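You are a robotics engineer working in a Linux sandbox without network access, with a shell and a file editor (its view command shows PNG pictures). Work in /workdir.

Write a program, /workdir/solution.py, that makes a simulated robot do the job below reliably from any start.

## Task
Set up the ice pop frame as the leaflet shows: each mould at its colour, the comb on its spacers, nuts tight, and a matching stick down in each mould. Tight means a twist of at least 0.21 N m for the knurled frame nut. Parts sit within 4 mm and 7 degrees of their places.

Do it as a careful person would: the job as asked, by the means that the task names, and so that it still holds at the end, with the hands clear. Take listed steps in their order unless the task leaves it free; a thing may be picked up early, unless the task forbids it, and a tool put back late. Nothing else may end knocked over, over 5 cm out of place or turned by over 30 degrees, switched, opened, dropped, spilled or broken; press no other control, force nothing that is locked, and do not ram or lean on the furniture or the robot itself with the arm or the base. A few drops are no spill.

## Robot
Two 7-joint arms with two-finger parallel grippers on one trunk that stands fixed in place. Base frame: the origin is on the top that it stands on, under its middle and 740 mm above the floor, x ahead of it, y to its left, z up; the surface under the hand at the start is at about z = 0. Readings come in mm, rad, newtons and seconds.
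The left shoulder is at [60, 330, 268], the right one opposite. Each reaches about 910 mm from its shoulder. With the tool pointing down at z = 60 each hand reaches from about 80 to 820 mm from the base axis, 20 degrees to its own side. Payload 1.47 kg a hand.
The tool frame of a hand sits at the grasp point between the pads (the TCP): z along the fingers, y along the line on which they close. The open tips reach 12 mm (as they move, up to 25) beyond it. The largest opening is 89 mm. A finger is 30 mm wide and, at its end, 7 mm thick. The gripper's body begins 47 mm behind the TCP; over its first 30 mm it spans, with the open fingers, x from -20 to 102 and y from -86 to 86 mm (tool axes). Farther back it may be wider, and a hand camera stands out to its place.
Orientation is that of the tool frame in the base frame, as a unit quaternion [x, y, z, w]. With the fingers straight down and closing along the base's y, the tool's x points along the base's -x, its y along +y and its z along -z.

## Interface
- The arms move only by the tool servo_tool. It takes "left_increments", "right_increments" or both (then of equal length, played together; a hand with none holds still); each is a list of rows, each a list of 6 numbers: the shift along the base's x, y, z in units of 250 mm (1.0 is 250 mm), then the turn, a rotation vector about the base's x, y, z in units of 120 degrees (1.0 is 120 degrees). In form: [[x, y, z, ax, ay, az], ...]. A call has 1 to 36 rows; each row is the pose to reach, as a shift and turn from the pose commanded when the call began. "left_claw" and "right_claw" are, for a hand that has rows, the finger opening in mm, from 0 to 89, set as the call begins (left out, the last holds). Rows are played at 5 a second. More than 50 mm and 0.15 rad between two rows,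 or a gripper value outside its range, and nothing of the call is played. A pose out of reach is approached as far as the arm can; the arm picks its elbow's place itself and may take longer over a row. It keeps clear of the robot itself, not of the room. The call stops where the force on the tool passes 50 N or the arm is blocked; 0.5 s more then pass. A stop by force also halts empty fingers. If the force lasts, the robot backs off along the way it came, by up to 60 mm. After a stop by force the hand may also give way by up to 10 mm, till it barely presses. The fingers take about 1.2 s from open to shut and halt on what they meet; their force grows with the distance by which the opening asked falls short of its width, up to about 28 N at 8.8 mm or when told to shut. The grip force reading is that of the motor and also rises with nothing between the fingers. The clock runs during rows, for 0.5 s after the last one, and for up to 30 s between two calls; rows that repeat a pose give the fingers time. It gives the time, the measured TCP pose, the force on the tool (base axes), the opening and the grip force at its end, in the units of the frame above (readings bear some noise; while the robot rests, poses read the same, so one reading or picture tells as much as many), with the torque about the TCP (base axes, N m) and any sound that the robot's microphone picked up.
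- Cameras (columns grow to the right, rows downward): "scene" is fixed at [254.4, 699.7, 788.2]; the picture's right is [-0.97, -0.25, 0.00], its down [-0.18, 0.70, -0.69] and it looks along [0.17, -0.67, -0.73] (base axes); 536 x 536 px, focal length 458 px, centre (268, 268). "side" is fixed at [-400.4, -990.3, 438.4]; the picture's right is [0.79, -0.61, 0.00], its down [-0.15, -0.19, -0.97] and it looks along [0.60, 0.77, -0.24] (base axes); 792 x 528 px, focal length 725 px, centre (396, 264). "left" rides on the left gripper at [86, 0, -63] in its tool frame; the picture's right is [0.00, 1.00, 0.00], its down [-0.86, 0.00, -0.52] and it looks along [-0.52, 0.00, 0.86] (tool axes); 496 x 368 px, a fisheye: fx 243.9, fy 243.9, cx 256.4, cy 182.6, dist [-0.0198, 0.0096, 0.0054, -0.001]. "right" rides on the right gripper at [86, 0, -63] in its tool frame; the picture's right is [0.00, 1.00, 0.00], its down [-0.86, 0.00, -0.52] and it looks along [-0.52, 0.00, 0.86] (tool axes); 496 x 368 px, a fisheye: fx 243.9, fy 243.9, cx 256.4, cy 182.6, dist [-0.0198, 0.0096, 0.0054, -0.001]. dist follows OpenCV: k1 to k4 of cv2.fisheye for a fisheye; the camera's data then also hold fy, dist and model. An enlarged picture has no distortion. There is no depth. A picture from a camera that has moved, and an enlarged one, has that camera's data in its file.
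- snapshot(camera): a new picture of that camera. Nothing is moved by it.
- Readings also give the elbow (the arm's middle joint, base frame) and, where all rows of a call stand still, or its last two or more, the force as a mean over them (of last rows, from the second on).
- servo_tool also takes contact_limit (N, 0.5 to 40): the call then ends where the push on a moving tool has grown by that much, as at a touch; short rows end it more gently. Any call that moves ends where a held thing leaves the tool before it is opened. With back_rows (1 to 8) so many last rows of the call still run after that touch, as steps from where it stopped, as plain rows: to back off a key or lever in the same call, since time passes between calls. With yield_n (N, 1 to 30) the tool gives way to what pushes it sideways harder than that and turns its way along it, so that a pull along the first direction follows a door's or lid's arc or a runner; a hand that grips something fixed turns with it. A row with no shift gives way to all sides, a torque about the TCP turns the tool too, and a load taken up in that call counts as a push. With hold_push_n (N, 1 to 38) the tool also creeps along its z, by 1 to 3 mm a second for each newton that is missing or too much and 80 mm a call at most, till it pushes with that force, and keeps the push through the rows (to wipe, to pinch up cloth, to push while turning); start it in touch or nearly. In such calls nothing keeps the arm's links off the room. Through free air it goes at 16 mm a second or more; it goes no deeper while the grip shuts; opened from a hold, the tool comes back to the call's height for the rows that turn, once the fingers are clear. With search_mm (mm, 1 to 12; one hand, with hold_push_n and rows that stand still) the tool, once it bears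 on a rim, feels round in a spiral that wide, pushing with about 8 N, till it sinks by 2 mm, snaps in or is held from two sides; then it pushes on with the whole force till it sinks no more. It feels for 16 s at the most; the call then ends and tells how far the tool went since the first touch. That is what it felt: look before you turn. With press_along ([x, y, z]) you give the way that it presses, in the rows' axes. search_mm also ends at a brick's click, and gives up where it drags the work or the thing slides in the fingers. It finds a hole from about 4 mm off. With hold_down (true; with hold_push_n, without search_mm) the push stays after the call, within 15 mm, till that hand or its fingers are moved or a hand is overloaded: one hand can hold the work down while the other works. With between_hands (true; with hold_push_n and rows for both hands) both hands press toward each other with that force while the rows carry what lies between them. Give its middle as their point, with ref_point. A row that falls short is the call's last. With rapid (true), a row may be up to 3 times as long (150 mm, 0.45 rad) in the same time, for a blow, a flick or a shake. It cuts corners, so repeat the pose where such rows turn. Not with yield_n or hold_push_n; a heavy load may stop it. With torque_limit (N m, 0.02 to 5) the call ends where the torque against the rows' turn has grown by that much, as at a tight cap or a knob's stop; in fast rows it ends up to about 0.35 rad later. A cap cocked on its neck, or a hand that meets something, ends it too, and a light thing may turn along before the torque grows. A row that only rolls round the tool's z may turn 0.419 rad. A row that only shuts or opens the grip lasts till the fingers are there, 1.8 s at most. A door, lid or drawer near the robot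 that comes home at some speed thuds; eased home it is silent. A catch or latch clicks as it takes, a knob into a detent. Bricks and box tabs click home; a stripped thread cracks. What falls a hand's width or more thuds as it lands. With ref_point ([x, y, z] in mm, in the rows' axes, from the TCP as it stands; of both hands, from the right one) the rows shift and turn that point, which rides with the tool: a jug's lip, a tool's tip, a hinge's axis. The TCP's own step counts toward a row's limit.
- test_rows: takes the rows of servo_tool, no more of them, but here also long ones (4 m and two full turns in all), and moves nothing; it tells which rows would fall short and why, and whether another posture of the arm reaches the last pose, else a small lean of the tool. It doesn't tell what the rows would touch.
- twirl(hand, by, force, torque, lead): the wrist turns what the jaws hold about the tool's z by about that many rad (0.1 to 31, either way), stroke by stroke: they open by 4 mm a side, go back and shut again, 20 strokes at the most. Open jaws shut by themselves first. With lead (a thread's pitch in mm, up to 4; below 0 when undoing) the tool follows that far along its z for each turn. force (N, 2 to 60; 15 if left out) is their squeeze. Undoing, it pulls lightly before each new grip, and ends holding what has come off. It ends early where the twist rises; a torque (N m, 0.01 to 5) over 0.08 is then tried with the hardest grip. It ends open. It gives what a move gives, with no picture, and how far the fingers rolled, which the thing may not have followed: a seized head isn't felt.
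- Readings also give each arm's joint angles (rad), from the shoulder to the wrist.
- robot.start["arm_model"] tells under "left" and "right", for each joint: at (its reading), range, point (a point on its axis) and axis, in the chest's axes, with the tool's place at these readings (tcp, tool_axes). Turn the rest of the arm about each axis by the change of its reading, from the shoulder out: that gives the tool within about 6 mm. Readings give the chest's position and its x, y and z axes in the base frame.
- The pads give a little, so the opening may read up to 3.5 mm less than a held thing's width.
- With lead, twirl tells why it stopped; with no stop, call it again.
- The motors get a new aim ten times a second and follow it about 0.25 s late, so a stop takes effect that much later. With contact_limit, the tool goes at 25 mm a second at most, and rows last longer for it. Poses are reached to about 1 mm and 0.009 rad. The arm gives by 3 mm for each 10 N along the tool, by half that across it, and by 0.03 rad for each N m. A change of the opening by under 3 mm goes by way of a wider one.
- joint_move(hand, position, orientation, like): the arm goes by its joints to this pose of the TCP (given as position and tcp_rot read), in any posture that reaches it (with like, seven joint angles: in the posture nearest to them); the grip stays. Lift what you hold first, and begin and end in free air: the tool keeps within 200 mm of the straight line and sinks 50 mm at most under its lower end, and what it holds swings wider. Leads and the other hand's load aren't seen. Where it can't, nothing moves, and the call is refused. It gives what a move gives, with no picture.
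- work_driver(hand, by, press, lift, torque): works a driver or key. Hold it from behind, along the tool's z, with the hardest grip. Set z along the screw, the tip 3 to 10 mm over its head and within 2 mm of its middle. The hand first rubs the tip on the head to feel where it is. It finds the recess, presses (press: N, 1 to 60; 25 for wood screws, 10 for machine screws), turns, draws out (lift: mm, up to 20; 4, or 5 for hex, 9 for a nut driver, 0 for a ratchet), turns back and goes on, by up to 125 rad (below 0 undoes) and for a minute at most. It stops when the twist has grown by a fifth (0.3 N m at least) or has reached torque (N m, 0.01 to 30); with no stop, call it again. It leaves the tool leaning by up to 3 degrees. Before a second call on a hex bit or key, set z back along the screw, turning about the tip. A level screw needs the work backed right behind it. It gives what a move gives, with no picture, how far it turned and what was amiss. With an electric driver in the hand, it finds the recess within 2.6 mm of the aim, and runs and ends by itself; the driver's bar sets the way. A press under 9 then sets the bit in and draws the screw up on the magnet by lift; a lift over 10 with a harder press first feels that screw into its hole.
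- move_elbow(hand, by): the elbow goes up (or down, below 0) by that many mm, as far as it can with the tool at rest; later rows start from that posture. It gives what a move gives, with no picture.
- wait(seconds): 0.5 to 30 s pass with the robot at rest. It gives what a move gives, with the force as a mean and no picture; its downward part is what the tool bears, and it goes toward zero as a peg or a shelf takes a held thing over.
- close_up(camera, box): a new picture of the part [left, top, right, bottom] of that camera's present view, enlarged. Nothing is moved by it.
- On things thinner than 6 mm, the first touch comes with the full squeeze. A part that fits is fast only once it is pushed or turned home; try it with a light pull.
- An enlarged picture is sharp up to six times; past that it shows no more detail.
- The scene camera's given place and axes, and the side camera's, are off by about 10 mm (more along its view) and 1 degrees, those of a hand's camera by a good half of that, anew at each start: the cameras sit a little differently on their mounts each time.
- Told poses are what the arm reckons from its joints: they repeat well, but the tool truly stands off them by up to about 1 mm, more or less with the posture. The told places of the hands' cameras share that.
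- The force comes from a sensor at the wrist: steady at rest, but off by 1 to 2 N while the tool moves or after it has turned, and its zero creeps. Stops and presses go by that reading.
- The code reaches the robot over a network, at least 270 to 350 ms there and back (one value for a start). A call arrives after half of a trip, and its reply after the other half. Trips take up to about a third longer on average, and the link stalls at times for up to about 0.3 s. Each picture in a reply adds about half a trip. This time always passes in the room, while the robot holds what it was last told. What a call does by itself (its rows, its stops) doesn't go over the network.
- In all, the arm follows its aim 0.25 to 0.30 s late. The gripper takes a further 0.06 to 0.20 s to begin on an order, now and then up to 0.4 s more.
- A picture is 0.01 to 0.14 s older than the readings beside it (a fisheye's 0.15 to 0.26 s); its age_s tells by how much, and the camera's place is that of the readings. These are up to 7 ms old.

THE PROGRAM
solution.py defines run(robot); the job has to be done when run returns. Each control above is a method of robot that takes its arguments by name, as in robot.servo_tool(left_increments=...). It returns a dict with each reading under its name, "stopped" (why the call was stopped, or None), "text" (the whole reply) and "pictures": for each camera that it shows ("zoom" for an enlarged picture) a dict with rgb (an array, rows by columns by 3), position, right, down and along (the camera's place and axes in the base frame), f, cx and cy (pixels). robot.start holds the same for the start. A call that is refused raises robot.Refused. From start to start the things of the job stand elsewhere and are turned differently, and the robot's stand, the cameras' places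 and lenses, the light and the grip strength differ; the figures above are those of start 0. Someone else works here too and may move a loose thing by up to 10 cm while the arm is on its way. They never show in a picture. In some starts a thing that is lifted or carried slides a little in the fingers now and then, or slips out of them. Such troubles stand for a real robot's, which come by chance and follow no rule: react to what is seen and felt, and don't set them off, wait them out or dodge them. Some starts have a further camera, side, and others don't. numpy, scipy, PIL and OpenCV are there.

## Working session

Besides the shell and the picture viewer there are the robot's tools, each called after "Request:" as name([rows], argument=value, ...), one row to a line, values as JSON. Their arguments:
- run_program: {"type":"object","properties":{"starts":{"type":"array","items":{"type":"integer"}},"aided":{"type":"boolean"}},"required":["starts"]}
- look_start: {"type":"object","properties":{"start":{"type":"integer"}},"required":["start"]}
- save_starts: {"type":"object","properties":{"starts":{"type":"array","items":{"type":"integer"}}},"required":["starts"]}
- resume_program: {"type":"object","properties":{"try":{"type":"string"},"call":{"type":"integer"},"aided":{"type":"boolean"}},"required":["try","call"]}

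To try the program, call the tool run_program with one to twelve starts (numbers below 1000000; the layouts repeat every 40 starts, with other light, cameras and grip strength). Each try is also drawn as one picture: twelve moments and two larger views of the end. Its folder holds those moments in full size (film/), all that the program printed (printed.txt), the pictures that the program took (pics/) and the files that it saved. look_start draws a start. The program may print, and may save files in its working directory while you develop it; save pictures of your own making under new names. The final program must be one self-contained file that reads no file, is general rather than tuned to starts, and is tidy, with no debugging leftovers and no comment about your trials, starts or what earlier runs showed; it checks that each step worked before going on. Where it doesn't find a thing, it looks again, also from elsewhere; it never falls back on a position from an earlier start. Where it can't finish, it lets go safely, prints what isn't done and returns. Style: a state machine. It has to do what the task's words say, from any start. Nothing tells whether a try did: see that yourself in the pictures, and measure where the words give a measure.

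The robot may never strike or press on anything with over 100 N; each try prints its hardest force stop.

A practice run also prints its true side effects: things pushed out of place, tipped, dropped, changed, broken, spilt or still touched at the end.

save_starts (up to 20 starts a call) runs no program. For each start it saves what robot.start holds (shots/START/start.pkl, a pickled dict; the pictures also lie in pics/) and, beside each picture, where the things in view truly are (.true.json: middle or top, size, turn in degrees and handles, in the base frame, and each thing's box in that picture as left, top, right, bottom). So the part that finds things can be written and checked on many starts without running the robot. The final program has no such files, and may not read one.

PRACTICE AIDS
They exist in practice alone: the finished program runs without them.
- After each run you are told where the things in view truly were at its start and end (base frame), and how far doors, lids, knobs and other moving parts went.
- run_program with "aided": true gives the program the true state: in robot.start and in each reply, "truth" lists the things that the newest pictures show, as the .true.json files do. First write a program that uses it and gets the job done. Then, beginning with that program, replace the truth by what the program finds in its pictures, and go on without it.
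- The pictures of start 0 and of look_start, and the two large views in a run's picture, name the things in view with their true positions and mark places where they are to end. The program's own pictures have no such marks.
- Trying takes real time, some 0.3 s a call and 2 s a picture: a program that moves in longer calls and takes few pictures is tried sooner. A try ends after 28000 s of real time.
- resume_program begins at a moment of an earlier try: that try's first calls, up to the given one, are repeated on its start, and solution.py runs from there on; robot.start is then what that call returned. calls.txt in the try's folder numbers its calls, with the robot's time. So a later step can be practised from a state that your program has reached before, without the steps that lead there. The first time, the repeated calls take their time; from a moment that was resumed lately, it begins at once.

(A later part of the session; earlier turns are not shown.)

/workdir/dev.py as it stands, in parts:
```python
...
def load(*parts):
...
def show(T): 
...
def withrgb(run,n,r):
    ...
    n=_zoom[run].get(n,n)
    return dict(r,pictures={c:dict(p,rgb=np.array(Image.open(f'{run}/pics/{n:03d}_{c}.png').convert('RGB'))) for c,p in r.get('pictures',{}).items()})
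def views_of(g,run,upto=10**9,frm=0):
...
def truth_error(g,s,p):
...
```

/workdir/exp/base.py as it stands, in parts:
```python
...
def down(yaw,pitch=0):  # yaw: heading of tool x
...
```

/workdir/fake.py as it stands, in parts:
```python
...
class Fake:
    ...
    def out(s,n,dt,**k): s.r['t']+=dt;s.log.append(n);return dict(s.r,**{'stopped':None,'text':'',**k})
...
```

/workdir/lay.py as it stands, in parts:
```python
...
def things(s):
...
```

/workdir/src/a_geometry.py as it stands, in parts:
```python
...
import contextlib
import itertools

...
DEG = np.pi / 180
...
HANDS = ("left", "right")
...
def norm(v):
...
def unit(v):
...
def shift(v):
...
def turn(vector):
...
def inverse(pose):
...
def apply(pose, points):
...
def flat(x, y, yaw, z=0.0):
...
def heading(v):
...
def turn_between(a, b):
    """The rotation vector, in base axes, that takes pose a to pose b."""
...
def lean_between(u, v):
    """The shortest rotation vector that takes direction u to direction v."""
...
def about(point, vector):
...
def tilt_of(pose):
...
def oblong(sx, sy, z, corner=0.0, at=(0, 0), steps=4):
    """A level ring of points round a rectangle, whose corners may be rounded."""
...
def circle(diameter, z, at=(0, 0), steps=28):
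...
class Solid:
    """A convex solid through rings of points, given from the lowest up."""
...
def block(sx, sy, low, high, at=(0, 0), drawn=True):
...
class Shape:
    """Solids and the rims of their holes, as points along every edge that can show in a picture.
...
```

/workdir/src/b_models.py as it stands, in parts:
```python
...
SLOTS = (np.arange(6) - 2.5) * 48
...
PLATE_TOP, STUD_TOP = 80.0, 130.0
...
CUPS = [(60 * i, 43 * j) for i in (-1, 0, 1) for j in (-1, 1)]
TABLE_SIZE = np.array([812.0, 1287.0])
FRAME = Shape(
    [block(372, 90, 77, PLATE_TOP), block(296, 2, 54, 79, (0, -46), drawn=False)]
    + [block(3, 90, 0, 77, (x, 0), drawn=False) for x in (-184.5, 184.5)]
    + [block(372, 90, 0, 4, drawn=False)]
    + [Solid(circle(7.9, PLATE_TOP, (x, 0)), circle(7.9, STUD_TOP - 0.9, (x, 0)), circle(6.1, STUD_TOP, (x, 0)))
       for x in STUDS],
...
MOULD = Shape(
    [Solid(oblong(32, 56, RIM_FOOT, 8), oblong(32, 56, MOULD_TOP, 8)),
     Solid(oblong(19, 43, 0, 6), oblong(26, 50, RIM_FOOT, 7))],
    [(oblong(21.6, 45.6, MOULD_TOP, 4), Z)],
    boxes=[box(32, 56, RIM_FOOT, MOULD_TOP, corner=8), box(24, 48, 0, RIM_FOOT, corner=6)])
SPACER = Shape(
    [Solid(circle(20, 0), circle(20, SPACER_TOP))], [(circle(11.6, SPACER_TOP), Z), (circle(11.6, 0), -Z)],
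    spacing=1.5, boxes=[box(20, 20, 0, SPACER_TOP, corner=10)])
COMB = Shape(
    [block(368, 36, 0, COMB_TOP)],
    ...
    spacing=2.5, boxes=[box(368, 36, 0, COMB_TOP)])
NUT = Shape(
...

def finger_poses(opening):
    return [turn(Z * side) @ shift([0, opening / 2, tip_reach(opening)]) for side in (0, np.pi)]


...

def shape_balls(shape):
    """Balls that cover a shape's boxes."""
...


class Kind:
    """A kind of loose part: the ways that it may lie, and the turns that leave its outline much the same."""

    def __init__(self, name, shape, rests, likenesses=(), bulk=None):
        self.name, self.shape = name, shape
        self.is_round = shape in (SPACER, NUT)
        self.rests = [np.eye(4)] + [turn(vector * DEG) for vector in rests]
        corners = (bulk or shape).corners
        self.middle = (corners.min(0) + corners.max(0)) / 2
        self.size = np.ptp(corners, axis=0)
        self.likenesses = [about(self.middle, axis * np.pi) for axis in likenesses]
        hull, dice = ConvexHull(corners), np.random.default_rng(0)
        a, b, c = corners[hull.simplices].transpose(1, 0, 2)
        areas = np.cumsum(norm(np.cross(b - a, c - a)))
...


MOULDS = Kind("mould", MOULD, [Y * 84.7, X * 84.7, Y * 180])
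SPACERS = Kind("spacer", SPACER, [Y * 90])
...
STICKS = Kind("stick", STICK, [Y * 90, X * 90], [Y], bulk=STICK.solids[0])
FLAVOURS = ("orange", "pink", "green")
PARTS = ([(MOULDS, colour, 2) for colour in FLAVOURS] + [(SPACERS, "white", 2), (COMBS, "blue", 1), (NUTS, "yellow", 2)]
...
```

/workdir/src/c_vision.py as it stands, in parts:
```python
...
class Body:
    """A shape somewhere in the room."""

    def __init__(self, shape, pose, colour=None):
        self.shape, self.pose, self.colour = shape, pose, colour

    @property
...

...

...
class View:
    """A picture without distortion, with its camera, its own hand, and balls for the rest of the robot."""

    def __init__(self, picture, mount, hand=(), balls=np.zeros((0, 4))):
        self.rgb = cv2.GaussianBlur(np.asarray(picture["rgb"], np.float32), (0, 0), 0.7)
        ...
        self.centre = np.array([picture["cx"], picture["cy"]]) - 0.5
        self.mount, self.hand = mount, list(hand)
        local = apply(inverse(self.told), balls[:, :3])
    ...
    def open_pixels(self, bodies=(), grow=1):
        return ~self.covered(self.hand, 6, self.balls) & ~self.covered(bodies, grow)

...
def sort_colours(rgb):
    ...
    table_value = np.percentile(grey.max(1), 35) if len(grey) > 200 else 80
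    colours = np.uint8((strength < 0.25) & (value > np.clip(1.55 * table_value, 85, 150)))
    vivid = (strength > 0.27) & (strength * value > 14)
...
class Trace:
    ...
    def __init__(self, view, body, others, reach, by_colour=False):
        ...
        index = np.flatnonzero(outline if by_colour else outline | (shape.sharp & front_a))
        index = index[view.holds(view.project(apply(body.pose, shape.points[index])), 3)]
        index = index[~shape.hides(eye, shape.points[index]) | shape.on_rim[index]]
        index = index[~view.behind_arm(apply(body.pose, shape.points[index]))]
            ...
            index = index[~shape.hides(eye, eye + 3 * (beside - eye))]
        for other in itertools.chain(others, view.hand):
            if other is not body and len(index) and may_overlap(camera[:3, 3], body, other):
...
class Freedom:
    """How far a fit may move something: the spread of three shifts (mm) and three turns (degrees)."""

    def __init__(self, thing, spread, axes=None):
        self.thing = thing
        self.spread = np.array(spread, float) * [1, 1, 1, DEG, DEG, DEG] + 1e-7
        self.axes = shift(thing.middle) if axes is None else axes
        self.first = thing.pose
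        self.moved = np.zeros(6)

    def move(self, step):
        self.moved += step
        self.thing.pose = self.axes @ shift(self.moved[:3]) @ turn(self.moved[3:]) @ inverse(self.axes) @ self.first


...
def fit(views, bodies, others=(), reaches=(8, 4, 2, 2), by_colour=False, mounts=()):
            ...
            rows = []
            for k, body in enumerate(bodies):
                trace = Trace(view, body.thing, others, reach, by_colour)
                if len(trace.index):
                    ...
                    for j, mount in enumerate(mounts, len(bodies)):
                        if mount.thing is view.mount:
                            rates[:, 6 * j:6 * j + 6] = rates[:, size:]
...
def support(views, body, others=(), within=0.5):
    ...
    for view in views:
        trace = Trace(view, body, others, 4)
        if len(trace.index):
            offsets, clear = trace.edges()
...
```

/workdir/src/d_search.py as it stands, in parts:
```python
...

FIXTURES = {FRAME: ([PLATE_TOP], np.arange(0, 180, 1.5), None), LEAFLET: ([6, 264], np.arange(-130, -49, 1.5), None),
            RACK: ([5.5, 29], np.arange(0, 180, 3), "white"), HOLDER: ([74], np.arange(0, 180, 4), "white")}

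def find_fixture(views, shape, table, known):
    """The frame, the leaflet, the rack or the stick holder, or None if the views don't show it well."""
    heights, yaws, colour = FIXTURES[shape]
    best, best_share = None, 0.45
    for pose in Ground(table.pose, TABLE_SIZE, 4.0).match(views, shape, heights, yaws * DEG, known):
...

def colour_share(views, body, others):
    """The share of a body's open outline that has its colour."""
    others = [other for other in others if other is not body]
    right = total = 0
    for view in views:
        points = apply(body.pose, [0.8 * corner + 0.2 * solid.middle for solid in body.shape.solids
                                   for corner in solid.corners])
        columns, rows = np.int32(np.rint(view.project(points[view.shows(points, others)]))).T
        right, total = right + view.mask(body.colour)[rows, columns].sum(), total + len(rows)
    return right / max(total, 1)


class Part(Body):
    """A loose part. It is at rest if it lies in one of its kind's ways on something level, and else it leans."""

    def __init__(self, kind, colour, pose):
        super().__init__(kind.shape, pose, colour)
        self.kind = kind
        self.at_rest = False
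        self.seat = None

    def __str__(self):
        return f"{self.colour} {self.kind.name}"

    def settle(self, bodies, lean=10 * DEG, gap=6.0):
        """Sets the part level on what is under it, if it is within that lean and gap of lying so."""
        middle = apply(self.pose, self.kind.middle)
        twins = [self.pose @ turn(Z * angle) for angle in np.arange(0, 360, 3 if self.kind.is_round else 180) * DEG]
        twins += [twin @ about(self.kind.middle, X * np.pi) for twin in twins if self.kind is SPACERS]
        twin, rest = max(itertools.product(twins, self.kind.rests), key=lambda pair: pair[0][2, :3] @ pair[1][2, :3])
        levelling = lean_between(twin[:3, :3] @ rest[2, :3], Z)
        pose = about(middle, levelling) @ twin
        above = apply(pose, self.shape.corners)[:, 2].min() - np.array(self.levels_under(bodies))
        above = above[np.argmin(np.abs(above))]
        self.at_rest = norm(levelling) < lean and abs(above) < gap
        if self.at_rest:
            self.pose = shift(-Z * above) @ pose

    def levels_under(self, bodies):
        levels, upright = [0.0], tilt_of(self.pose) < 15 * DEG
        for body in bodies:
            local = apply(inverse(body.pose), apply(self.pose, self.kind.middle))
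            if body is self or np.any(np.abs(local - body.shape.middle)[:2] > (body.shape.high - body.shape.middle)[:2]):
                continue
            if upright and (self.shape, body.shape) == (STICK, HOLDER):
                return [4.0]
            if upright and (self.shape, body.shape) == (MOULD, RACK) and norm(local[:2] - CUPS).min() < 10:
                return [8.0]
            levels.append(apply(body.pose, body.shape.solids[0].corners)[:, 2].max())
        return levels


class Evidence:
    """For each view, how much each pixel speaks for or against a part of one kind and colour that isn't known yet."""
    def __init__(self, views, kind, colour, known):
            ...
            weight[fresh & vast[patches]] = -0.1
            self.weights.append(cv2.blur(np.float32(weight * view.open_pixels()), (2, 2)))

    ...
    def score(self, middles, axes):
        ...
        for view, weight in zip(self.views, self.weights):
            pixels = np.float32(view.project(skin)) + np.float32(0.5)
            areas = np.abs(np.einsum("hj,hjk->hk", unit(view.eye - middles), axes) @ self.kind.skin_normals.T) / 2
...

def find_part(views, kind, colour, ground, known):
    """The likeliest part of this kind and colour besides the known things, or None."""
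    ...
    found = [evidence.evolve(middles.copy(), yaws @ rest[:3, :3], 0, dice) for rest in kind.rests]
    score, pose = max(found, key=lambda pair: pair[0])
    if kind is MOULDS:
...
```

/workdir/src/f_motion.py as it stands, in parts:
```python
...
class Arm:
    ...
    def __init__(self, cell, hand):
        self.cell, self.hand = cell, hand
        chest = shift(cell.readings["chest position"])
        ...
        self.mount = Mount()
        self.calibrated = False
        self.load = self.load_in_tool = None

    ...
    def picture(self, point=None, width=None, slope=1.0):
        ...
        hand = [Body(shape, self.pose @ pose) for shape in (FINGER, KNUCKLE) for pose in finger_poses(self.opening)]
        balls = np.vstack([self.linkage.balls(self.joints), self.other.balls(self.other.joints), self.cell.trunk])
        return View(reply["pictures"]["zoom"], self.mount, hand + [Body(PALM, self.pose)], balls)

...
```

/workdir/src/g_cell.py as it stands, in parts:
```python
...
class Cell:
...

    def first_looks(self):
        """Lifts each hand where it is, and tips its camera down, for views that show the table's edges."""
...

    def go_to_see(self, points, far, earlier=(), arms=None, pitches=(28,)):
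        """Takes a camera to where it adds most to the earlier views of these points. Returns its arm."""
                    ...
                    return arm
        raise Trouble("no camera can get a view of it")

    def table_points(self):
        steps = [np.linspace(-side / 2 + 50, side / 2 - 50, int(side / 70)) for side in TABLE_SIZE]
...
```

View /workdir/v/b.png

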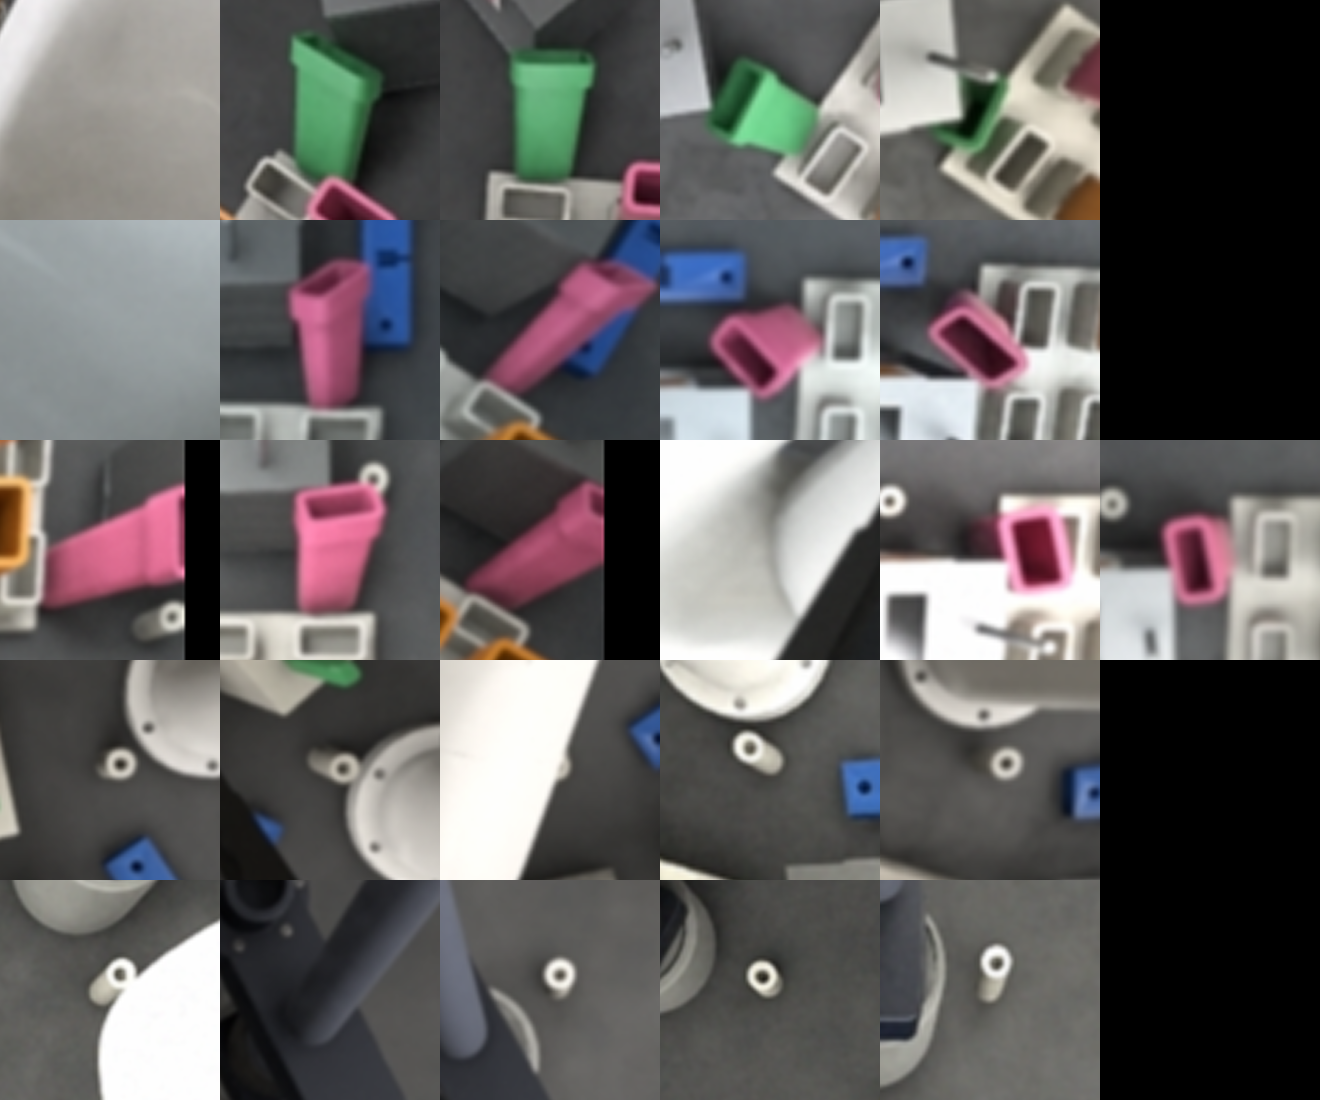

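```bash
cd /workdir
python3 - <<'E'
s=open('src/c_vision.py').read()
s=s.replace('''    colours = np.uint8((strength < 0.25) & (value > np.clip(1.55 * table_value, 85, 150)))''','''    nearby = cv2.medianBlur(np.uint8(np.minimum(value, 255)), 45)
    colours = np.uint8((strength < 0.27) & (value > np.minimum(np.clip(1.55 * table_value, 85, 150), 1.22 * nearby + 6)))''')
s=s.replace('''    def __init__(self, thing, spread, axes=None):
        self.thing = thing
''','''    def __init__(self, thing, spread, axes=None, riders=()):
        self.things = [thing, *riders]
''').replace("self.first = thing.pose\n","self.first = [thing.pose for thing in self.things]\n")
s=s.replace('''        self.thing.pose = self.axes @ shift(self.moved[:3]) @ turn(self.moved[3:]) @ inverse(self.axes) @ self.first
''','''        for thing, first in zip(self.things, self.first):
            thing.pose = self.axes @ shift(self.moved[:3]) @ turn(self.moved[3:]) @ inverse(self.axes) @ first
''')
s=s.replace('''"""How far a fit may move something: the spread''','''"""How far a fit may move a thing and its riders: the spread''')
s=s.replace('''            for k, body in enumerate(bodies):
                trace = Trace(view, body.thing, others, reach, by_colour)''','''            for k, body, thing in [(k, body, thing) for k, body in enumerate(bodies) for thing in body.things]:
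                trace = Trace(view, thing, others, reach, by_colour)''')
s=s.replace("if mount.thing is view.mount:","if view.mount in mount.things:")
s=s.replace("self.covered(self.hand, 6, self.balls)","self.covered(self.robot_bodies, 3, self.balls)").replace("self.mount, self.hand = mount, list(hand)","self.mount, self.robot_bodies = mount, list(robot_bodies)").replace("mount, hand=(), balls","mount, robot_bodies=(), balls").replace("self.hand","self.robot_bodies").replace("view.hand","view.robot_bodies")
s=s.replace("with its camera, its own hand, and balls for the rest of the robot.","with its camera, and the robot's parts as bodies and balls.")
s=s.replace('''    def __init__(self, shape, pose, colour=None):
        self.shape, self.pose, self.colour = shape, pose, colour
''','''    def __init__(self, shape, pose, colour=None, only_in=None):
        self.shape, self.pose, self.colour, self.only_in = shape, pose, colour, only_in
''').replace('"""A shape somewhere in the room."""','"""A shape somewhere in the room. One that moves between views may be there only in one of them."""')
s=s.replace('''        index = index[view.holds(view.project(apply(body.pose, shape.points[index])), 3)]
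''','''        index = index[view.holds(view.project(apply(body.pose, shape.points[index])), 3) & (body.only_in in (None, view))]
''')
open('src/c_vision.py','w').write(s)

s=open('src/b_models.py').read()
s=s.replace('''

def finger_poses''','''
COLUMN = Shape([Solid(circle(127, 0), circle(127, 8)), Solid(circle(104, 8), circle(94, 50), circle(94, 310)),
                block(50, 60, 15, 60, (-72, 0))], spacing=50)
STAND = Shape([Solid(circle(104, 0, (-10, 0)), circle(104, 45, (-10, 0))), block(190, 60, 45, 100, (-40, 0)),
               Solid(circle(44, 100, (-35, 0)), circle(44, 300, (-62, 0)))], spacing=50)


def finger_poses''',1)
s=s.replace("def shape_balls(shape):","@functools.cache\ndef shape_balls(shape):")
i=s.index('class Kind:');j=s.index('        corners = (bulk')
s=s[:i]+'''class Kind:
    """A kind of loose part.

    Its rests are the turns by which it may lie, and its likenesses the half turns that keep its outline. It is
    gripped at one height, across one of its widths (by the hand's yaw), with the tips one of its depths beyond.
    """

    def __init__(self, name, shape, rests, likenesses, grip_height, widths, depths, bulk=None):
        self.name, self.shape = name, shape
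        self.grip_height, self.widths, self.depths = grip_height, widths, depths
        self.is_round = len(widths) > 4
        self.rests = [np.eye(4)] + [turn(vector * DEG) for vector in rests]
'''+s[j:]
i=s.index('MOULDS = Kind');j=s.index('FLAVOURS =')
s=s[:i]+'''MOULDS = Kind("mould", MOULD, [Y * 84.7, X * 84.7, Y * 180], [], 77, {0: 56, 90: 32, 180: 56, 270: 32}, (5, 1))
SPACERS = Kind("spacer", SPACER, [Y * 90], [], 13, dict.fromkeys(range(0, 360, 15), 20), (8, 3))
COMBS = Kind("comb", COMB, [], [Z], 6, {0: 36, 180: 36}, (4, 1))
NUTS = Kind("nut", NUT, [Y * 180, Y * 90], [Y], 12, dict.fromkeys(range(0, 360, 15), 28), (7, 3))
STICKS = Kind("stick", STICK, [Y * 90, X * 90], [Y], 98, {0: 16, 90: 12, 180: 16, 270: 12}, (13, 3, -1),
              bulk=STICK.solids[0])
'''+s[j:]
open('src/b_models.py','w').write(s)
s=open('src/a_geometry.py').read()
s=s.replace("import itertools","import functools\nimport itertools")
open('src/a_geometry.py','w').write(s)

s=open('src/f_motion.py').read()
s=s.replace('''self.other.balls(self.other.joints), self.cell.trunk])
        return View(reply["pictures"]["zoom"], self.mount, hand + [Body(PALM, self.pose)], balls)''','''self.other.balls(self.other.joints), STAND_BALLS[9:]])
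        trunk = [Body(STAND, np.eye(4))] + [Body(COLUMN, flat(*arm.linkage.shoulder[:2], 0)) for arm in self.cell.arms]
        return View(reply["pictures"]["zoom"], self.mount, hand + [Body(PALM, self.pose)] + trunk, balls)''')
s=s.replace("        self.calibrated = False\n","")
open('src/f_motion.py','w').write(s)

s=open('src/d_search.py').read()
i=s.index('class Part(Body)');j=s.index('class Evidence')
s=s[:i]+'''class Part(Body):
    """A part of the job. It is at rest if it lies in one of its kind's ways on something level, and else it leans."""

    def __init__(self, kind, colour, pose):
        super().__init__(kind.shape, pose, colour)
        self.kind = kind
        self.at_rest = False
        self.seat = None

    def __str__(self):
        return f"{self.colour} {self.kind.name}"

    @property
    def bulk(self):
        return apply(self.pose, self.kind.middle)

    def freedom(self):
        return Freedom(self, (30, 30, 0, 0, 0, 0 if self.stands_round else 20) if self.at_rest else (3, 3, 3, 5, 5, 5))

    @property
    def stands_round(self):
        return self.kind.is_round and abs(self.pose[2, 2]) > 0.9

    def settle(self, bodies, lean=10 * DEG, gap=9.0):
        """Sets the part level on what is under it, if it is within that lean and gap of lying so."""
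        twins = [self.pose @ turn(Z * angle) for angle in np.arange(0, 360, 3 if self.kind.is_round else 180) * DEG]
        twins += [twin @ about(self.kind.middle, X * np.pi) for twin in twins if self.kind is SPACERS]
        twin, rest = max(itertools.product(twins, self.kind.rests), key=lambda pair: pair[0][2, :3] @ pair[1][2, :3])
        levelling = lean_between(twin[:3, :3] @ rest[2, :3], Z)
        pose = about(self.bulk, levelling) @ twin
        levels = [0.0]
        for body in bodies:
            local = apply(inverse(body.pose), self.bulk)
            if body is self or np.any(local[:2] < body.shape.low[:2]) or np.any(local[:2] > body.shape.high[:2]):
                continue
            levels.append(apply(body.pose, body.shape.solids[0].corners)[:, 2].max())
            for socket in SOCKETS.get((self.shape, body.shape), []):
                if norm(local - self.kind.middle - socket) < 14 and tilt_of(self.pose) < 2 * lean:
                    self.pose, self.at_rest = body.pose @ shift(socket), True
                    return
        above = min(apply(pose, self.shape.corners)[:, 2].min() - np.array(levels), key=abs)
        self.at_rest = norm(levelling) < lean and abs(above) < gap
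        if self.at_rest:
            self.pose = shift(-Z * above) @ pose

    def refit(self, views, others, span=0.0):
        """Fits the part anew, from up to span away and in each of its likenesses. Returns its share of support."""
        start, results = self.pose, []
        for bonus, likeness in zip((0.02, 0), [np.eye(4)] + self.kind.likenesses):
            self.pose = start @ likeness
            if self.kind is STICKS and self.pose[2, 2] < -0.7:
                continue
            if span:
                slide(views, self, others, span)
            fit(views, [self.freedom()], others, (6, 3, 2, 2) if span else (3, 2, 2))
            results.append((support(views, self, others)[0] + bonus, self.pose))
        share, self.pose = max(results, key=lambda pair: pair[0])
        return share


'''+s[j:]
i=s.index('    score, pose = max(found')
s=s[:i]+'''    top, pose = max(found, key=lambda pair: pair[0])
    if kind in (MOULDS, STICKS):
        middles = apply(pose, kind.middle) + 5 * dice.normal(size=(500, 3))
        found.append(evidence.evolve(middles, Rotation.random(500, dice).as_matrix(), 1, dice))
        top = max(top, found[-1][0])
    best, best_merit = None, 0.0
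    for score, pose in found:
        if score > max(0.75 * top, 0.17 * kind.area):
            part = Part(kind, colour, pose)
            part.settle(known, gap=60 if kind is COMBS else 9)
            share = part.refit(views, known)
            merit = share + 0.5 * score / top + 0.12 * part.at_rest + 0.06 * (tilt_of(part.pose) < 0.01)
            if share >= least_share and merit > best_merit:
                best, best_merit = part, merit
    return best
'''
s=s.replace("def find_part(views, kind, colour, ground, known):","def find_part(views, kind, colour, ground, known, least_share=0.5):")
s=s.replace('''FIXTURES = {''','''SOCKETS = {(MOULD, RACK): np.array([[x, y, 8.0] for x, y in CUPS]),
           (STICK, HOLDER): np.array([[x, y, 4.0] for x in (-48, 0, 48) for y in (-30, 30)])}
FIXTURES = {''')
s=s.replace("pixels = np.float32(view.project(skin)) + np.float32(0.5)","pixels = np.float32(view.project(skin))").replace("cv2.blur(np.float32(weight * view.open_pixels()), (2, 2))","np.float32(weight * view.open_pixels())")
open('src/d_search.py','w').write(s)

s=open('src/g_cell.py').read()
i=s.index('    def first_looks');j=s.index('    def go_to_see');k=s.index('    def table_points')
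look=s[i:j];see=s[j:k];tp=s[k:]
s=s[:i]+'''    def parts(self, kind=None, colour=None):
        return [thing for thing in self.things
                if isinstance(thing, Part) and kind in (None, thing.kind) and colour in (None, thing.colour)]

    @property
    def riders(self):
        """The parts that sit in the frame."""
        return [part for part in self.parts() if part.seat]

'''+tp+'\n'+see.rstrip()+'\n'
open('src/g_cell.py','w').write(s)
E
cat > src/h_lookout.py <<'E'


# ---------------------------------------------------------------- looking

SEEN = 0.55


class Lookout:
    """Keeps the cell's knowledge of the things up to date."""

    def __init__(self, cell):
        self.cell = cell

    def look(self, points, far, views, arms=None, pitches=(28,), width=None):
        """Adds the most telling new view of these points to the views."""
        arm = self.cell.go_to_see(points, far, views, arms, pitches)
        views.append(arm.picture(np.mean(points, axis=0), width) if width else arm.picture())

    def first_looks(self):
        """Lifts each hand where it is and tips its camera down, to find the table and with it the wall."""
        cell, views = self.cell, []
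        balls = np.vstack([arm.balls(arm.linkage.told) for arm in cell.arms] + [cell.trunk[:3]])
        for arm in sorted(cell.arms, key=lambda arm: -arm.pose[2, 3]):
            goal = arm.pose @ about(Z * -200, Y * (25 * DEG - np.arcsin(arm.pose[2, 0])))
            goal[2, 3] = 400
            arm.move(between(arm.pose, goal))
            views.append(arm.picture(slope=1.4))
        fixed = [View(picture, Mount(), (), balls) for name, picture in cell.robot.start["pictures"].items()
                 if name not in HANDS]
        cell.table = find_table(views + fixed, [arm.linkage.shoulder for arm in cell.arms])
        return views

    def survey(self):
        """Finds how the cameras sit on the hands, and every thing on the table. Returns the labels' colours."""
        cell, views = self.cell, self.first_looks()
        mounts = [Freedom(arm.mount, (4, 4, 10, 0.7, 0.7, 0.7), np.eye(4)) for arm in cell.arms]
        for count in (7, 2, 2, 2):
            for _ in range(count):
                self.look(cell.table_points(), 470, views)
            comb = find_part(views, COMBS, "blue", Ground(cell.table.pose, TABLE_SIZE, 5.0), [], 0)
            if comb:
                fit(views, [Freedom(comb, ON_TABLE)], [], (12, 8, 5, 3), True, mounts)
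                cell.frame = find_fixture(views, FRAME, cell.table, [comb])
            if cell.frame:
                break
        else:
            raise Trouble("the frame or the comb wasn't found")
        cell.things = [cell.frame, comb]
        fit(views, [Freedom(thing, ON_TABLE) for thing in cell.things], cell.things, (4, 3, 2, 2), mounts=mounts)
        comb.refit(views, cell.things)
        self.find_missing(views)
        near = self.calibrate(views, mounts)
        self.search(views + near)
        return self.read_labels(views + near)

    def calibrate(self, views, mounts):
        """Fits both camera mounts closely, to near views of the frame and of their own fingers."""
        cell, near = self.cell, []
        for arm in cell.arms:
            own = []
            with contextlib.suppress(NoWay):
                for pitches in ((0,), (25, -15), (0,)):
                    self.look(apply(cell.frame.pose, [[x, 0, PLATE_TOP] for x in SLOTS]), 230, own, [arm], pitches)
            near += own
        fingers = [Freedom(Body(FINGER, body.pose, only_in=view), (0.2, 0.2, 0.2, 0, 0, 0))
                   for view in near for body in view.robot_bodies if body.shape is FINGER]
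        free = [Freedom(body, ON_TABLE) for body in [cell.frame] + cell.parts(COMBS)]
        fit(views + near, free, cell.things, (6, 4, 3), mounts=mounts)
        fit(views + near, free + fingers, cell.things, (3, 2, 2), mounts=mounts)
        if support(near, cell.frame, cell.things)[0] < SEEN:
            raise Trouble("the frame isn't where it was")
        return near

    def read_labels(self, views):
        """Turns the known frame so that its labels are on its -y side, and returns their colours."""
        frame = self.cell.frame
        patch = np.array([[x, -47, z] for x in np.linspace(-17, 17, 6) for z in (58, 62, 72, 76)])
        for _ in range(6):
            readings = []
            for pose in (frame.pose, frame.pose @ turn(Z * np.pi)):
                votes = np.zeros((len(SLOTS), len(COLOURS)))
                for view, (k, x) in itertools.product(views, enumerate(SLOTS)):
                    points = apply(pose, patch + X * x)
                    if unit(view.eye - points[0]) @ pose[:3, 1] < -0.2:
                        shown = view.shows(points, [thing for thing in self.cell.things if thing is not frame])
                        columns, rows = np.int32(np.rint(view.project(points[shown]))).T
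                        votes[k] += np.bincount(view.colours[rows, columns], minlength=len(COLOURS))
                readings.append((votes[:, [COLOURS.index(colour) for colour in FLAVOURS]], pose))
            votes, frame.pose = max(readings, key=lambda reading: reading[0].sum())
            labels = [FLAVOURS[k] for k in votes.argmax(1)]
            if sorted(labels) == sorted(2 * FLAVOURS) and np.all(votes.max(1) > 8 + 0.6 * votes.sum(1)):
                return labels
            sides = [[x, y, 66] for x in SLOTS for y in (-49, 49)]
            self.look(apply(frame.pose, sides), 300, views, pitches=(-15,))
        raise Trouble("the frame's labels can't be read")

    def missing(self):
        shapes = [thing.shape for thing in self.cell.things]
        return ([shape for shape in FIXTURES if shape not in shapes],
                [(kind, colour) for kind, colour, count in PARTS for _ in range(count - len(self.cell.parts(kind, colour)))])

    def find_missing(self, views):
        """Adds to the known things whichever of the missing ones these views show."""
        cell = self.cell
        fixtures, parts = self.missing()
        for shape in fixtures:
            cell.things += filter(None, [find_fixture(views, shape, cell.table, cell.things)])
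        ground = Ground(cell.table.pose, TABLE_SIZE, 5.0)
        for kind, colour in parts:
            cell.things += filter(None, [find_part(views, kind, colour, ground, cell.things)])

    def search(self, views):
        """Looks over the table from more and more places, as long as a part is missing."""
        for far in (400, 330, 330, 330, 280):
            self.find_missing(views)
            if not self.missing()[1]:
                return
            for _ in range(3):
                self.look(self.cell.table_points(), far, views)
        self.find_missing(views)

    def rescan(self, point):
        """Looks anew around a point, forgets what is no longer where it was, and finds it again."""
        cell, views = self.cell, []
        for _ in range(3):
            self.look(circle(200, 20, point[:2], 6).tolist() + [point], 370, views)
        self.follow_frame(views)
        for thing in sorted(cell.things, key=lambda thing: isinstance(thing, Part)):
            if thing is cell.frame or any(arm.load is thing for arm in cell.arms):
                continue
            if self.doubts(views, thing) or (isinstance(thing, Part) and not thing.seat and norm(thing.bulk - point) < 15):
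                cell.things.remove(thing)
        self.search(views)

    def doubts(self, views, thing):
        """Whether these views should show a good deal of a thing, and don't."""
        others = self.cell.things
        share, tried = support(views, thing, others, within=2.5)
        if tried < 0.12 * len(thing.shape.points):
            return False
        return share < 0.5 or (thing.colour not in (None, "white") and colour_share(views, thing, others) < 0.35)

    def check_around(self, view, point):
        for thing in self.cell.things:
            near = norm(thing.middle - point) < thing.shape.radius + 70
            if near and not any(arm.load is thing for arm in self.cell.arms) and self.doubts([view], thing):
                raise Trouble(f"something has changed around {np.round(thing.middle)}")

    def fit_frame(self, views, span=8.0):
        """Fits the frame, with what sits in it. Returns whether these views bear it out."""
        cell, frame = self.cell, self.cell.frame
        group = [frame] + cell.riders
        before, start = [thing.pose for thing in group], frame.pose
        for reach in (0, span):
            if reach:
                slide(views, frame, cell.things, reach)
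                for rider in group[1:]:
                    rider.pose = frame.pose @ inverse(start) @ rider.pose
            fit(views, [Freedom(frame, (4, 4, 0, 0, 0, 2), riders=group[1:])], cell.things, (6, 3, 2))
            shares, counts = np.array([support(views, thing, cell.things, within=0.8) for thing in group]).T
            if shares @ counts >= SEEN * counts.sum():
                return True
            for thing, pose in zip(group, before):
                thing.pose = pose
        return False

    def follow_frame(self, views):
        """Finds the frame again if it has been moved, and takes what sits in it along."""
        cell, frame = self.cell, self.cell.frame
        for _ in range(4):
            if self.fit_frame(views):
                return
            for _ in range(2):
                self.look(apply(frame.pose, oblong(450, 200, 40)), 420, views)
            found = find_fixture(views, FRAME, cell.table, [], least_share=0.3)
            if found:
                half_turn = turn(Z * np.pi * (found.pose[:3, 0] @ frame.pose[:3, 0] < 0))
                change = found.pose @ half_turn @ inverse(frame.pose)
                for thing in [frame] + cell.riders:
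                    thing.pose = change @ thing.pose
        raise Trouble("the frame wasn't found again")

    def fit_load(self, arm, view):
        """Finds how the load sits between the fingers, where it can slide along the pads and turn on them."""
        part, others, start = arm.load, self.cell.things, arm.load.pose
        pads = shift(apply(start, Z * part.kind.grip_height) - arm.pose[:3, 3]) @ arm.pose
        results = []
        for angle, span in ((0, 0), (0, 16), (7, 16), (-7, 16), (15, 16), (-15, 16), (25, 16), (-25, 16)):
            part.pose = about(pads[:3, 3], pads[:3, 1] * angle * DEG) @ start
            if span:
                slide([view], part, others, span, (pads[:3, 0], pads[:3, 2]))
            fit([view], [Freedom(part, (3, 0.5, 3, 0.3, 4, 0.3), pads)], others, (10, 6, 3, 2, 2))
            results.append((support([view], part, others, within=0.3)[0], part.pose))
            if results[-1][0] > 0.75:
                break
        share, part.pose = max(results, key=lambda pair: pair[0])
        if share < 0.45:
            part.pose = start
            raise Trouble(f"the {part} isn't seen in the fingers")
        arm.load_in_tool = inverse(arm.pose) @ part.pose
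E
python3 - <<'E'
s=open('/workdir/src/d_search.py').read()
s=s.replace("def find_fixture(views, shape, table, known):","def find_fixture(views, shape, table, known, least_share=0.45):").replace("best, best_share = None, 0.45","best, best_share = None, least_share")
i=s.index('def colour_share');j=s.index('class Part(Body)')
s=s[:i]+'''def colour_share(views, body, others):
    """The share of a body's open outline that has its colour."""
    others = [other for other in others if other is not body]
    solid = body.shape.solids[0]
    points = apply(body.pose, np.vstack([solid.middle + share * (solid.corners - solid.middle) for share in (0.4, 0.8)]))
    right = total = 1
    for view in views:
        shown = view.shows(points, [other for other in others if may_overlap(view.eye, body, other)])
        columns, rows = np.int32(np.rint(view.project(points[shown]))).T
        right, total = right + view.mask(body.colour)[rows, columns].sum(), total + len(rows)
    return right / total


'''+s[j:]
open('/workdir/src/d_search.py','w').write(s)
s=open('/workdir/src/c_vision.py').read()
s=s.replace("trace = Trace(view, body, others, 4)\n","trace = Trace(view, body, others, int(np.clip(1.5 * within * view.scale(body.middle), 4, 12)))\n")
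open('/workdir/src/c_vision.py','w').write(s)
s=open('/workdir/src/g_cell.py').read()
s=s.replace('raise Trouble("no camera can get a view of it")','raise NoWay("no camera can get a view of it")')
open('/workdir/src/g_cell.py','w').write(s)
E
cat > src/i_grasp.py <<'E'


# ---------------------------------------------------------------- planning grips

class Grip:
    """One way for an arm to hold a part of some kind: the tool's pose in the part's frame."""

    def __init__(self, arm, kind, yaw, pitch, depth, play):
        self.arm, self.pitch = arm, pitch
        self.width = kind.widths[yaw]
        self.opening = self.width + 2 * play
        self.in_part = (shift(Z * kind.grip_height) @ pointing_down(yaw * DEG, pitch * DEG)
                        @ shift(Z * (depth - tip_reach(self.width))))
        self.standoff = kind.shape.high[2] - kind.grip_height + depth + 28 + 15 * abs(np.sin(pitch * DEG))
        self.cost = (4 * kind.depths.index(depth) + 2 * (self.width < max(kind.widths.values())) + 5 * (play < 5)
                     + 6 * (kind is COMBS and pitch != 0))

    def backed_off(self, pose):
        return pose @ shift(-Z * self.standoff)


class Transfer:
    """A plan to take a part by a grip and set it down at a goal, which is its seat or a place on the way."""

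    def __init__(self, part, grip, goal, cost):
        self.part, self.grip, self.goal, self.cost = part, grip, goal, cost
        self.arm = grip.arm
        self.seat = None


def lean_cost(pose):
    lean = np.pi - tilt_of(pose)
    return 5 * lean + 5 * lean ** 2 if lean < 75 * DEG else np.inf


class GripPlanner:
    """Weighs the ways of taking one part and setting it down."""

    def __init__(self, cell, part, *left_out):
        self.cell, self.part = cell, part
        self.space = cell.space(part, *left_out)
        self.known = {}

    def tightness(self, grip, pose):
        """A cost for how little room the arm has at this pose and on its way out; endless where it has none."""
        key = grip.arm.hand, grip.opening, np.round(pose, 2).astype(np.float32).__add__(0).tobytes()
        if key not in self.known:
            self.known[key] = self.weigh(grip, pose)
        return self.known[key]

    def weigh(self, grip, pose):
        arm, balls = grip.arm, np.vstack([hand_balls(grip.opening), hand_balls(grip.width)[:-len(PALM_BALLS)]])
        if any(self.space.gap(move_balls(pose @ shift(-Z * back), balls), 5) < 1 for back in (0, 12, 25)):
            return np.inf
        postures = [arm.linkage.posture(place) for place in (shift(Z * 8) @ pose, grip.backed_off(pose), pose)]
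        if any(joints is None for joints in postures):
            return np.inf
        gap = min(arm.gap(self.space, joints, balls) for joints in postures[:2])
        to_trunk = ball_gaps(move_balls(pose, balls), self.cell.trunk).min()
        return np.square(max(0, 9 - gap) / 2) + max(0, 30 - to_trunk) / 2 if gap > 1 else np.inf

    def grips(self, upright_only):
        kind = self.part.kind
        pitches = [0] if upright_only else [p for p in range(-150, 151, 10) if abs(abs(p) - tilt_of(self.part.pose) / DEG) < 75]
        return [Grip(arm, kind, *choice) for arm in self.cell.arms
                for choice in itertools.product(kind.widths, pitches, kind.depths, (7, 3.5))]

    def best_goal(self, grip, pick, goals, limit=np.inf, shunned=()):
        """The cheapest of these goals (each a cost and a pose) for a part that is held by this grip."""
        options = [(cost + lean_cost(goal @ grip.in_part), goal) for cost, goal in goals]
        options = [(cost + 0.4 * grip.arm.effort(goal @ grip.in_part, pick), goal) for cost, goal in options if cost < limit]
        best = limit, None
        for cost, goal in sorted(options, key=lambda option: option[0]):
            if cost >= best[0]:
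                break
            cost += self.tightness(grip, goal @ grip.in_part) + shun_cost(grip.arm, goal @ grip.in_part, shunned)
            best = min(best, (cost, goal), key=lambda option: option[0])
        return best

    def plan(self, goals, shunned=(), upright_only=False):
        """The cheapest transfer to one of these goals, or None."""
        picks = [(grip, self.part.pose @ grip.in_part) for grip in self.grips(upright_only)]
        options = [(grip.cost + lean_cost(pick), lean_cost(goals[0][1] @ grip.in_part), grip, pick) for grip, pick in picks]
        options = [(cost + 0.4 * grip.arm.effort(pick), later, grip, pick)
                   for cost, later, grip, pick in options if cost + later < np.inf]
        best, limit = None, np.inf
        for cost, later, grip, pick in sorted(options, key=lambda option: option[0] + option[1]):
            if cost + later >= limit - 0.5:
                break
            cost += self.tightness(grip, pick) + shun_cost(grip.arm, pick, shunned)
            if cost + later < limit:
                rest, goal = self.best_goal(grip, pick, goals, limit - cost, shunned)
                if goal is not None:
                    limit = cost + rest
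                    best = Transfer(self.part, grip, goal, limit)
        return best

    def free_places(self, toward, rest=np.eye(4)):
        """Goals on open parts of the table, from where the arm nearest to a point can take the part on to it."""
        cell, part = self.cell, self.part
        steps = [np.arange(90 - side / 2, side / 2 - 90, 20.0) for side in TABLE_SIZE]
        points = apply(cell.table.pose, [[x, y, 3] for x, y in itertools.product(*steps)])
        room = np.minimum(self.space.box_gaps(points, slice(-1)).min(0), ball_gaps(np.c_[points, 0 * points[:, 0]], self.space.balls) - 40)
        shoulder = min((arm.linkage.shoulder for arm in cell.arms),
                       key=lambda at: norm(at - toward) - 3 * min(self.space.box_gaps(at[None], slice(None)).min(), 250))
        reach = norm((points - shoulder)[:, :2])
        costs = (np.square(np.maximum(0, 85 - room) / 12) + np.square(np.maximum(0, np.abs(reach - 420) - 130) / 20)
                 + (norm(points - part.middle) + norm(points - toward)) / 200)
        costs[room < 38] = np.inf
        lying = shift(-apply(rest, part.shape.middle) * [1, 1, 0] - Z * apply(rest, part.shape.corners)[:, 2].min()) @ rest
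        goals = []
        while costs.min() < np.inf and len(goals) < 120:
            point = points[costs.argmin()]
            goals += [(costs.min(), flat(*point[:2], yaw * DEG) @ lying) for yaw in range(0, 360, 30)]
            costs[norm(points - point) < 90] = np.inf
        return [(cost - goals[0][0], goal) for cost, goal in goals]


def shun_cost(arm, pose, shunned):
    """A cost for each time that this arm has failed near this pose."""
    return 25 * sum(arm is other and norm(pose[:3, 3] - at[:3, 3]) < 25 and norm(turn_between(pose, at)) < 0.3
                    for other, at in shunned)
E
cat > d9.py <<'E'
from dev import *
import time,sys
g=load();globals().update(g)
for run in sys.argv[1:]:
    s=int(run.split('start')[1]);c,V=views_of(g,run);t=time.time();T=[];Lk=Lookout(c)
    F=[View(p,Mount()) for n,p in c.robot.start['pictures'].items() if n not in HANDS]
    c.table=table=find_table(V[:2]+F,[a.linkage.shoulder for a in c.arms]);G=Ground(table.pose,TABLE_SIZE,5.0)
    comb=find_part(V,COMBS,'blue',G,[],0)
    M=[Freedom(a.mount,(4,4,10,.7,.7,.7),np.eye(4)) for a in c.arms]
    fit(V,[Freedom(comb,ON_TABLE)],[],(12,8,5,3),True,M)
    K=c.things=[comb];c.frame=find_fixture(V,FRAME,table,K);K.append(c.frame)
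    fit(V,[Freedom(b,ON_TABLE) for b in K],K,(4,3,2,2),mounts=M);comb.refit(V,K);Lk.find_missing(V)
    Lk.look=lambda *a,**k:None
    try: lab=''.join(x[0] for x in Lk.read_labels(V))
    except Trouble: lab='-'
    print(s,'t %.1f'%(time.time()-t),lab,'%.0f %.0f'%(heading(c.frame.pose[:3,0])/DEG,heading(comb.pose[:3,0])/DEG),[(k.name,cc) for k,cc in Lk.missing()[1]],[str(b) for b in K if Lk.doubts(V,b)])
    for p in c.parts():
        m,e=truth_error(g,s,p)
        if e>3 or not p.at_rest or (p.kind is NUTS and tilt_of(p.pose)>.1): print('  ',m,p.at_rest)
    for p in c.parts():
        t=time.time();P=GripPlanner(c,p);x=-170 if p.kind.is_round else 0 if p.kind is COMBS else 120
        seat=c.frame.pose@shift([x,0,{MOULDS:10,SPACERS:80,COMBS:102,NUTS:114,STICKS:42.5}[p.kind]])
        goals=[(0,seat@turn(Z*a*DEG)) for a in range(0,360,15 if p.kind.is_round else 360 if p.kind is COMBS else 180)]
        tr=P.plan(goals,upright_only=p.kind is NUTS);how='direct'
        if not tr: tr=P.plan(P.free_places(seat[:3,3]));how='staged'
        if how!='direct' or tr.cost>6 or time.time()-t>1: print('   ',p,np.int32(p.middle),how,tr and '%s w%d/%d p%d cost %.1f lean %.0f -> %s'%(tr.arm.hand,tr.grip.width,tr.grip.opening,tr.grip.pitch,tr.cost,180-tilt_of(p.pose@tr.grip.in_part)/DEG,np.int32(tr.goal[:3,3])),'%.1fs'%(time.time()-t))
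E
python3 d9.py runs/012_start{33,32,16,15,3,25} runs/010_start{6,12}
```

```text
33 t 12.5 opgogp -133 -133 [] []
    blue comb [202 195   6] staged None 0.1s
    pink mould [400 468  13] direct left w56/70 p-20 cost 21.4 lean 65 -> [210  65   9] 0.2s
    white spacer [ 98 198  10] direct left w20/34 p-20 cost 8.7 lean 20 -> [409 276  80] 1.0s
    white spacer [209 425  11] direct left w20/34 p-20 cost 8.6 lean 20 -> [409 276  80] 1.1s
    yellow nut [  6 148   8] staged left w28/42 p10 cost 6.6 lean 10 -> [266 -47   0] 1.3s
32 t 13.7 - -88 -90 [] []
   pink mould [317 172  44] d[ 0.4  0.  -0.2] y-3 t25/21 False
   white spacer [284 100  11] d[-0.8  0.3  6.7] y0 t92/0 False
    pink mould [317 172  43] direct right w56/70 p-20 cost 9.4 lean 7 -> [ 377 -160   10] 0.1s
    white spacer [ 267 -190   11] direct right w20/34 p0 cost 7.1 lean 0 -> [368 128  79] 1.2s
    white spacer [283 100  17] direct right w20/34 p-50 cost 23.4 lean 42 -> [368 128  79] 0.9s
16 t 12.8 opgogp -90 95 [] []
    blue comb [ 254 -106    6] staged None 0.1s
    green mould [365 429  25] staged left w32/46 p40 cost 18.6 lean 45 -> [143  97   0] 0.3s
    white spacer [ 150 -214   10] direct right w20/34 p20 cost 8.3 lean 20 -> [355 139  79] 1.1s
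    white spacer [239 150  11] direct right w20/34 p0 cost 6.8 lean 0 -> [355 139  79] 1.2s
    yellow nut [ 166 -299    8] staged left w28/42 p-20 cost 7.2 lean 20 -> [ 143 -122    0] 0.4s
15 t 12.3 opgogp -87 -85 [] []
    blue comb [157 -74   6] direct right w36/43 p0 cost 6.5 lean 0 -> [276 -75 101] 0.0s
    white spacer [ 149 -317   11] direct right w20/34 p-30 cost 36.2 lean 30 -> [267  94  80] 1.1s
    white spacer [-21  90  11] direct left w20/34 p-10 cost 26.6 lean 10 -> [267  94  80] 1.1s
    yellow nut [ -26 -255    8] staged right w28/42 p-30 cost 17.4 lean 30 -> [495 125   0] 1.0s
    yellow nut [ 11 221   8] direct right w28/42 p0 cost 6.4 lean 0 -> [267  94 114] 0.0s
3 t 12.8 - -90 -99 [] []
   pink mould [638 602  13] d[-2.5 -3.   0.3] y0 t85/85 True
   pink mould [412 461  50] d[-1.5 -3.2  0. ] y0 t0/0 True
   green mould [432 579  50] d[-1.1 -3.1 -0. ] y0 t0/0 True
    orange mould [580 461  13] staged left w56/70 p70 cost 17.0 lean 15 -> [608 392   0] 0.2s
    pink mould [635 599  13] staged None 0.1s
    white spacer [326 -78  11] direct left w20/34 p0 cost 7.8 lean 0 -> [354 338  79] 1.1s
    white spacer [200 415  11] direct left w20/34 p20 cost 8.0 lean 20 -> [354 338  79] 0.8s
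    yellow nut [170 469   8] staged left w28/42 p10 cost 3.1 lean 10 -> [290 498   0] 0.5s
25 t 12.2 opgogp -144 53 [] []
    white spacer [103 175  11] direct right w20/34 p20 cost 8.6 lean 20 -> [528 232  79] 1.2s
    white spacer [312 424  11] direct left w20/34 p0 cost 7.8 lean 0 -> [528 232  79] 1.0s
6 t 11.2 - 99 92 [] []
   green mould [387 249  37] d[-0.1  0.8 -1.1] y0 t47/46 False
    green mould [161 434  42] direct left w32/46 p-20 cost 13.8 lean 20 -> [340 137   9] 0.2s
    green mould [386 249  35] staged left w56/70 p30 cost 7.4 lean 19 -> [472 171   0] 0.4s
    white spacer [158 115  11] direct left w20/34 p0 cost 7.6 lean 0 -> [ 387 -148   80] 1.6s
    white spacer [ 242 -282   11] direct left w20/34 p0 cost 7.7 lean 0 -> [ 387 -148   80] 1.4s
    yellow nut [  61 -216    8] direct left w28/42 p0 cost 15.5 lean 0 -> [ 387 -148  114] 0.1s
12 t 11.5 - -90 -90 [] []
   pink mould [306 169  44] d[-0.3 -1.3  1.3] y0 t38/37 False
    pink mould [305 167  45] direct right w56/70 p0 cost 8.1 lean 38 -> [ 378 -159   10] 0.1s
    green mould [340 427  13] staged left w56/70 p50 cost 16.3 lean 35 -> [163 117   0] 0.2s
    white spacer [ 106 -230   11] direct left w20/34 p-20 cost 10.0 lean 20 -> [377 130  79] 0.6s
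    white spacer [105  51  11] direct right w20/34 p0 cost 7.6 lean 0 -> [377 130  79] 1.3s
```

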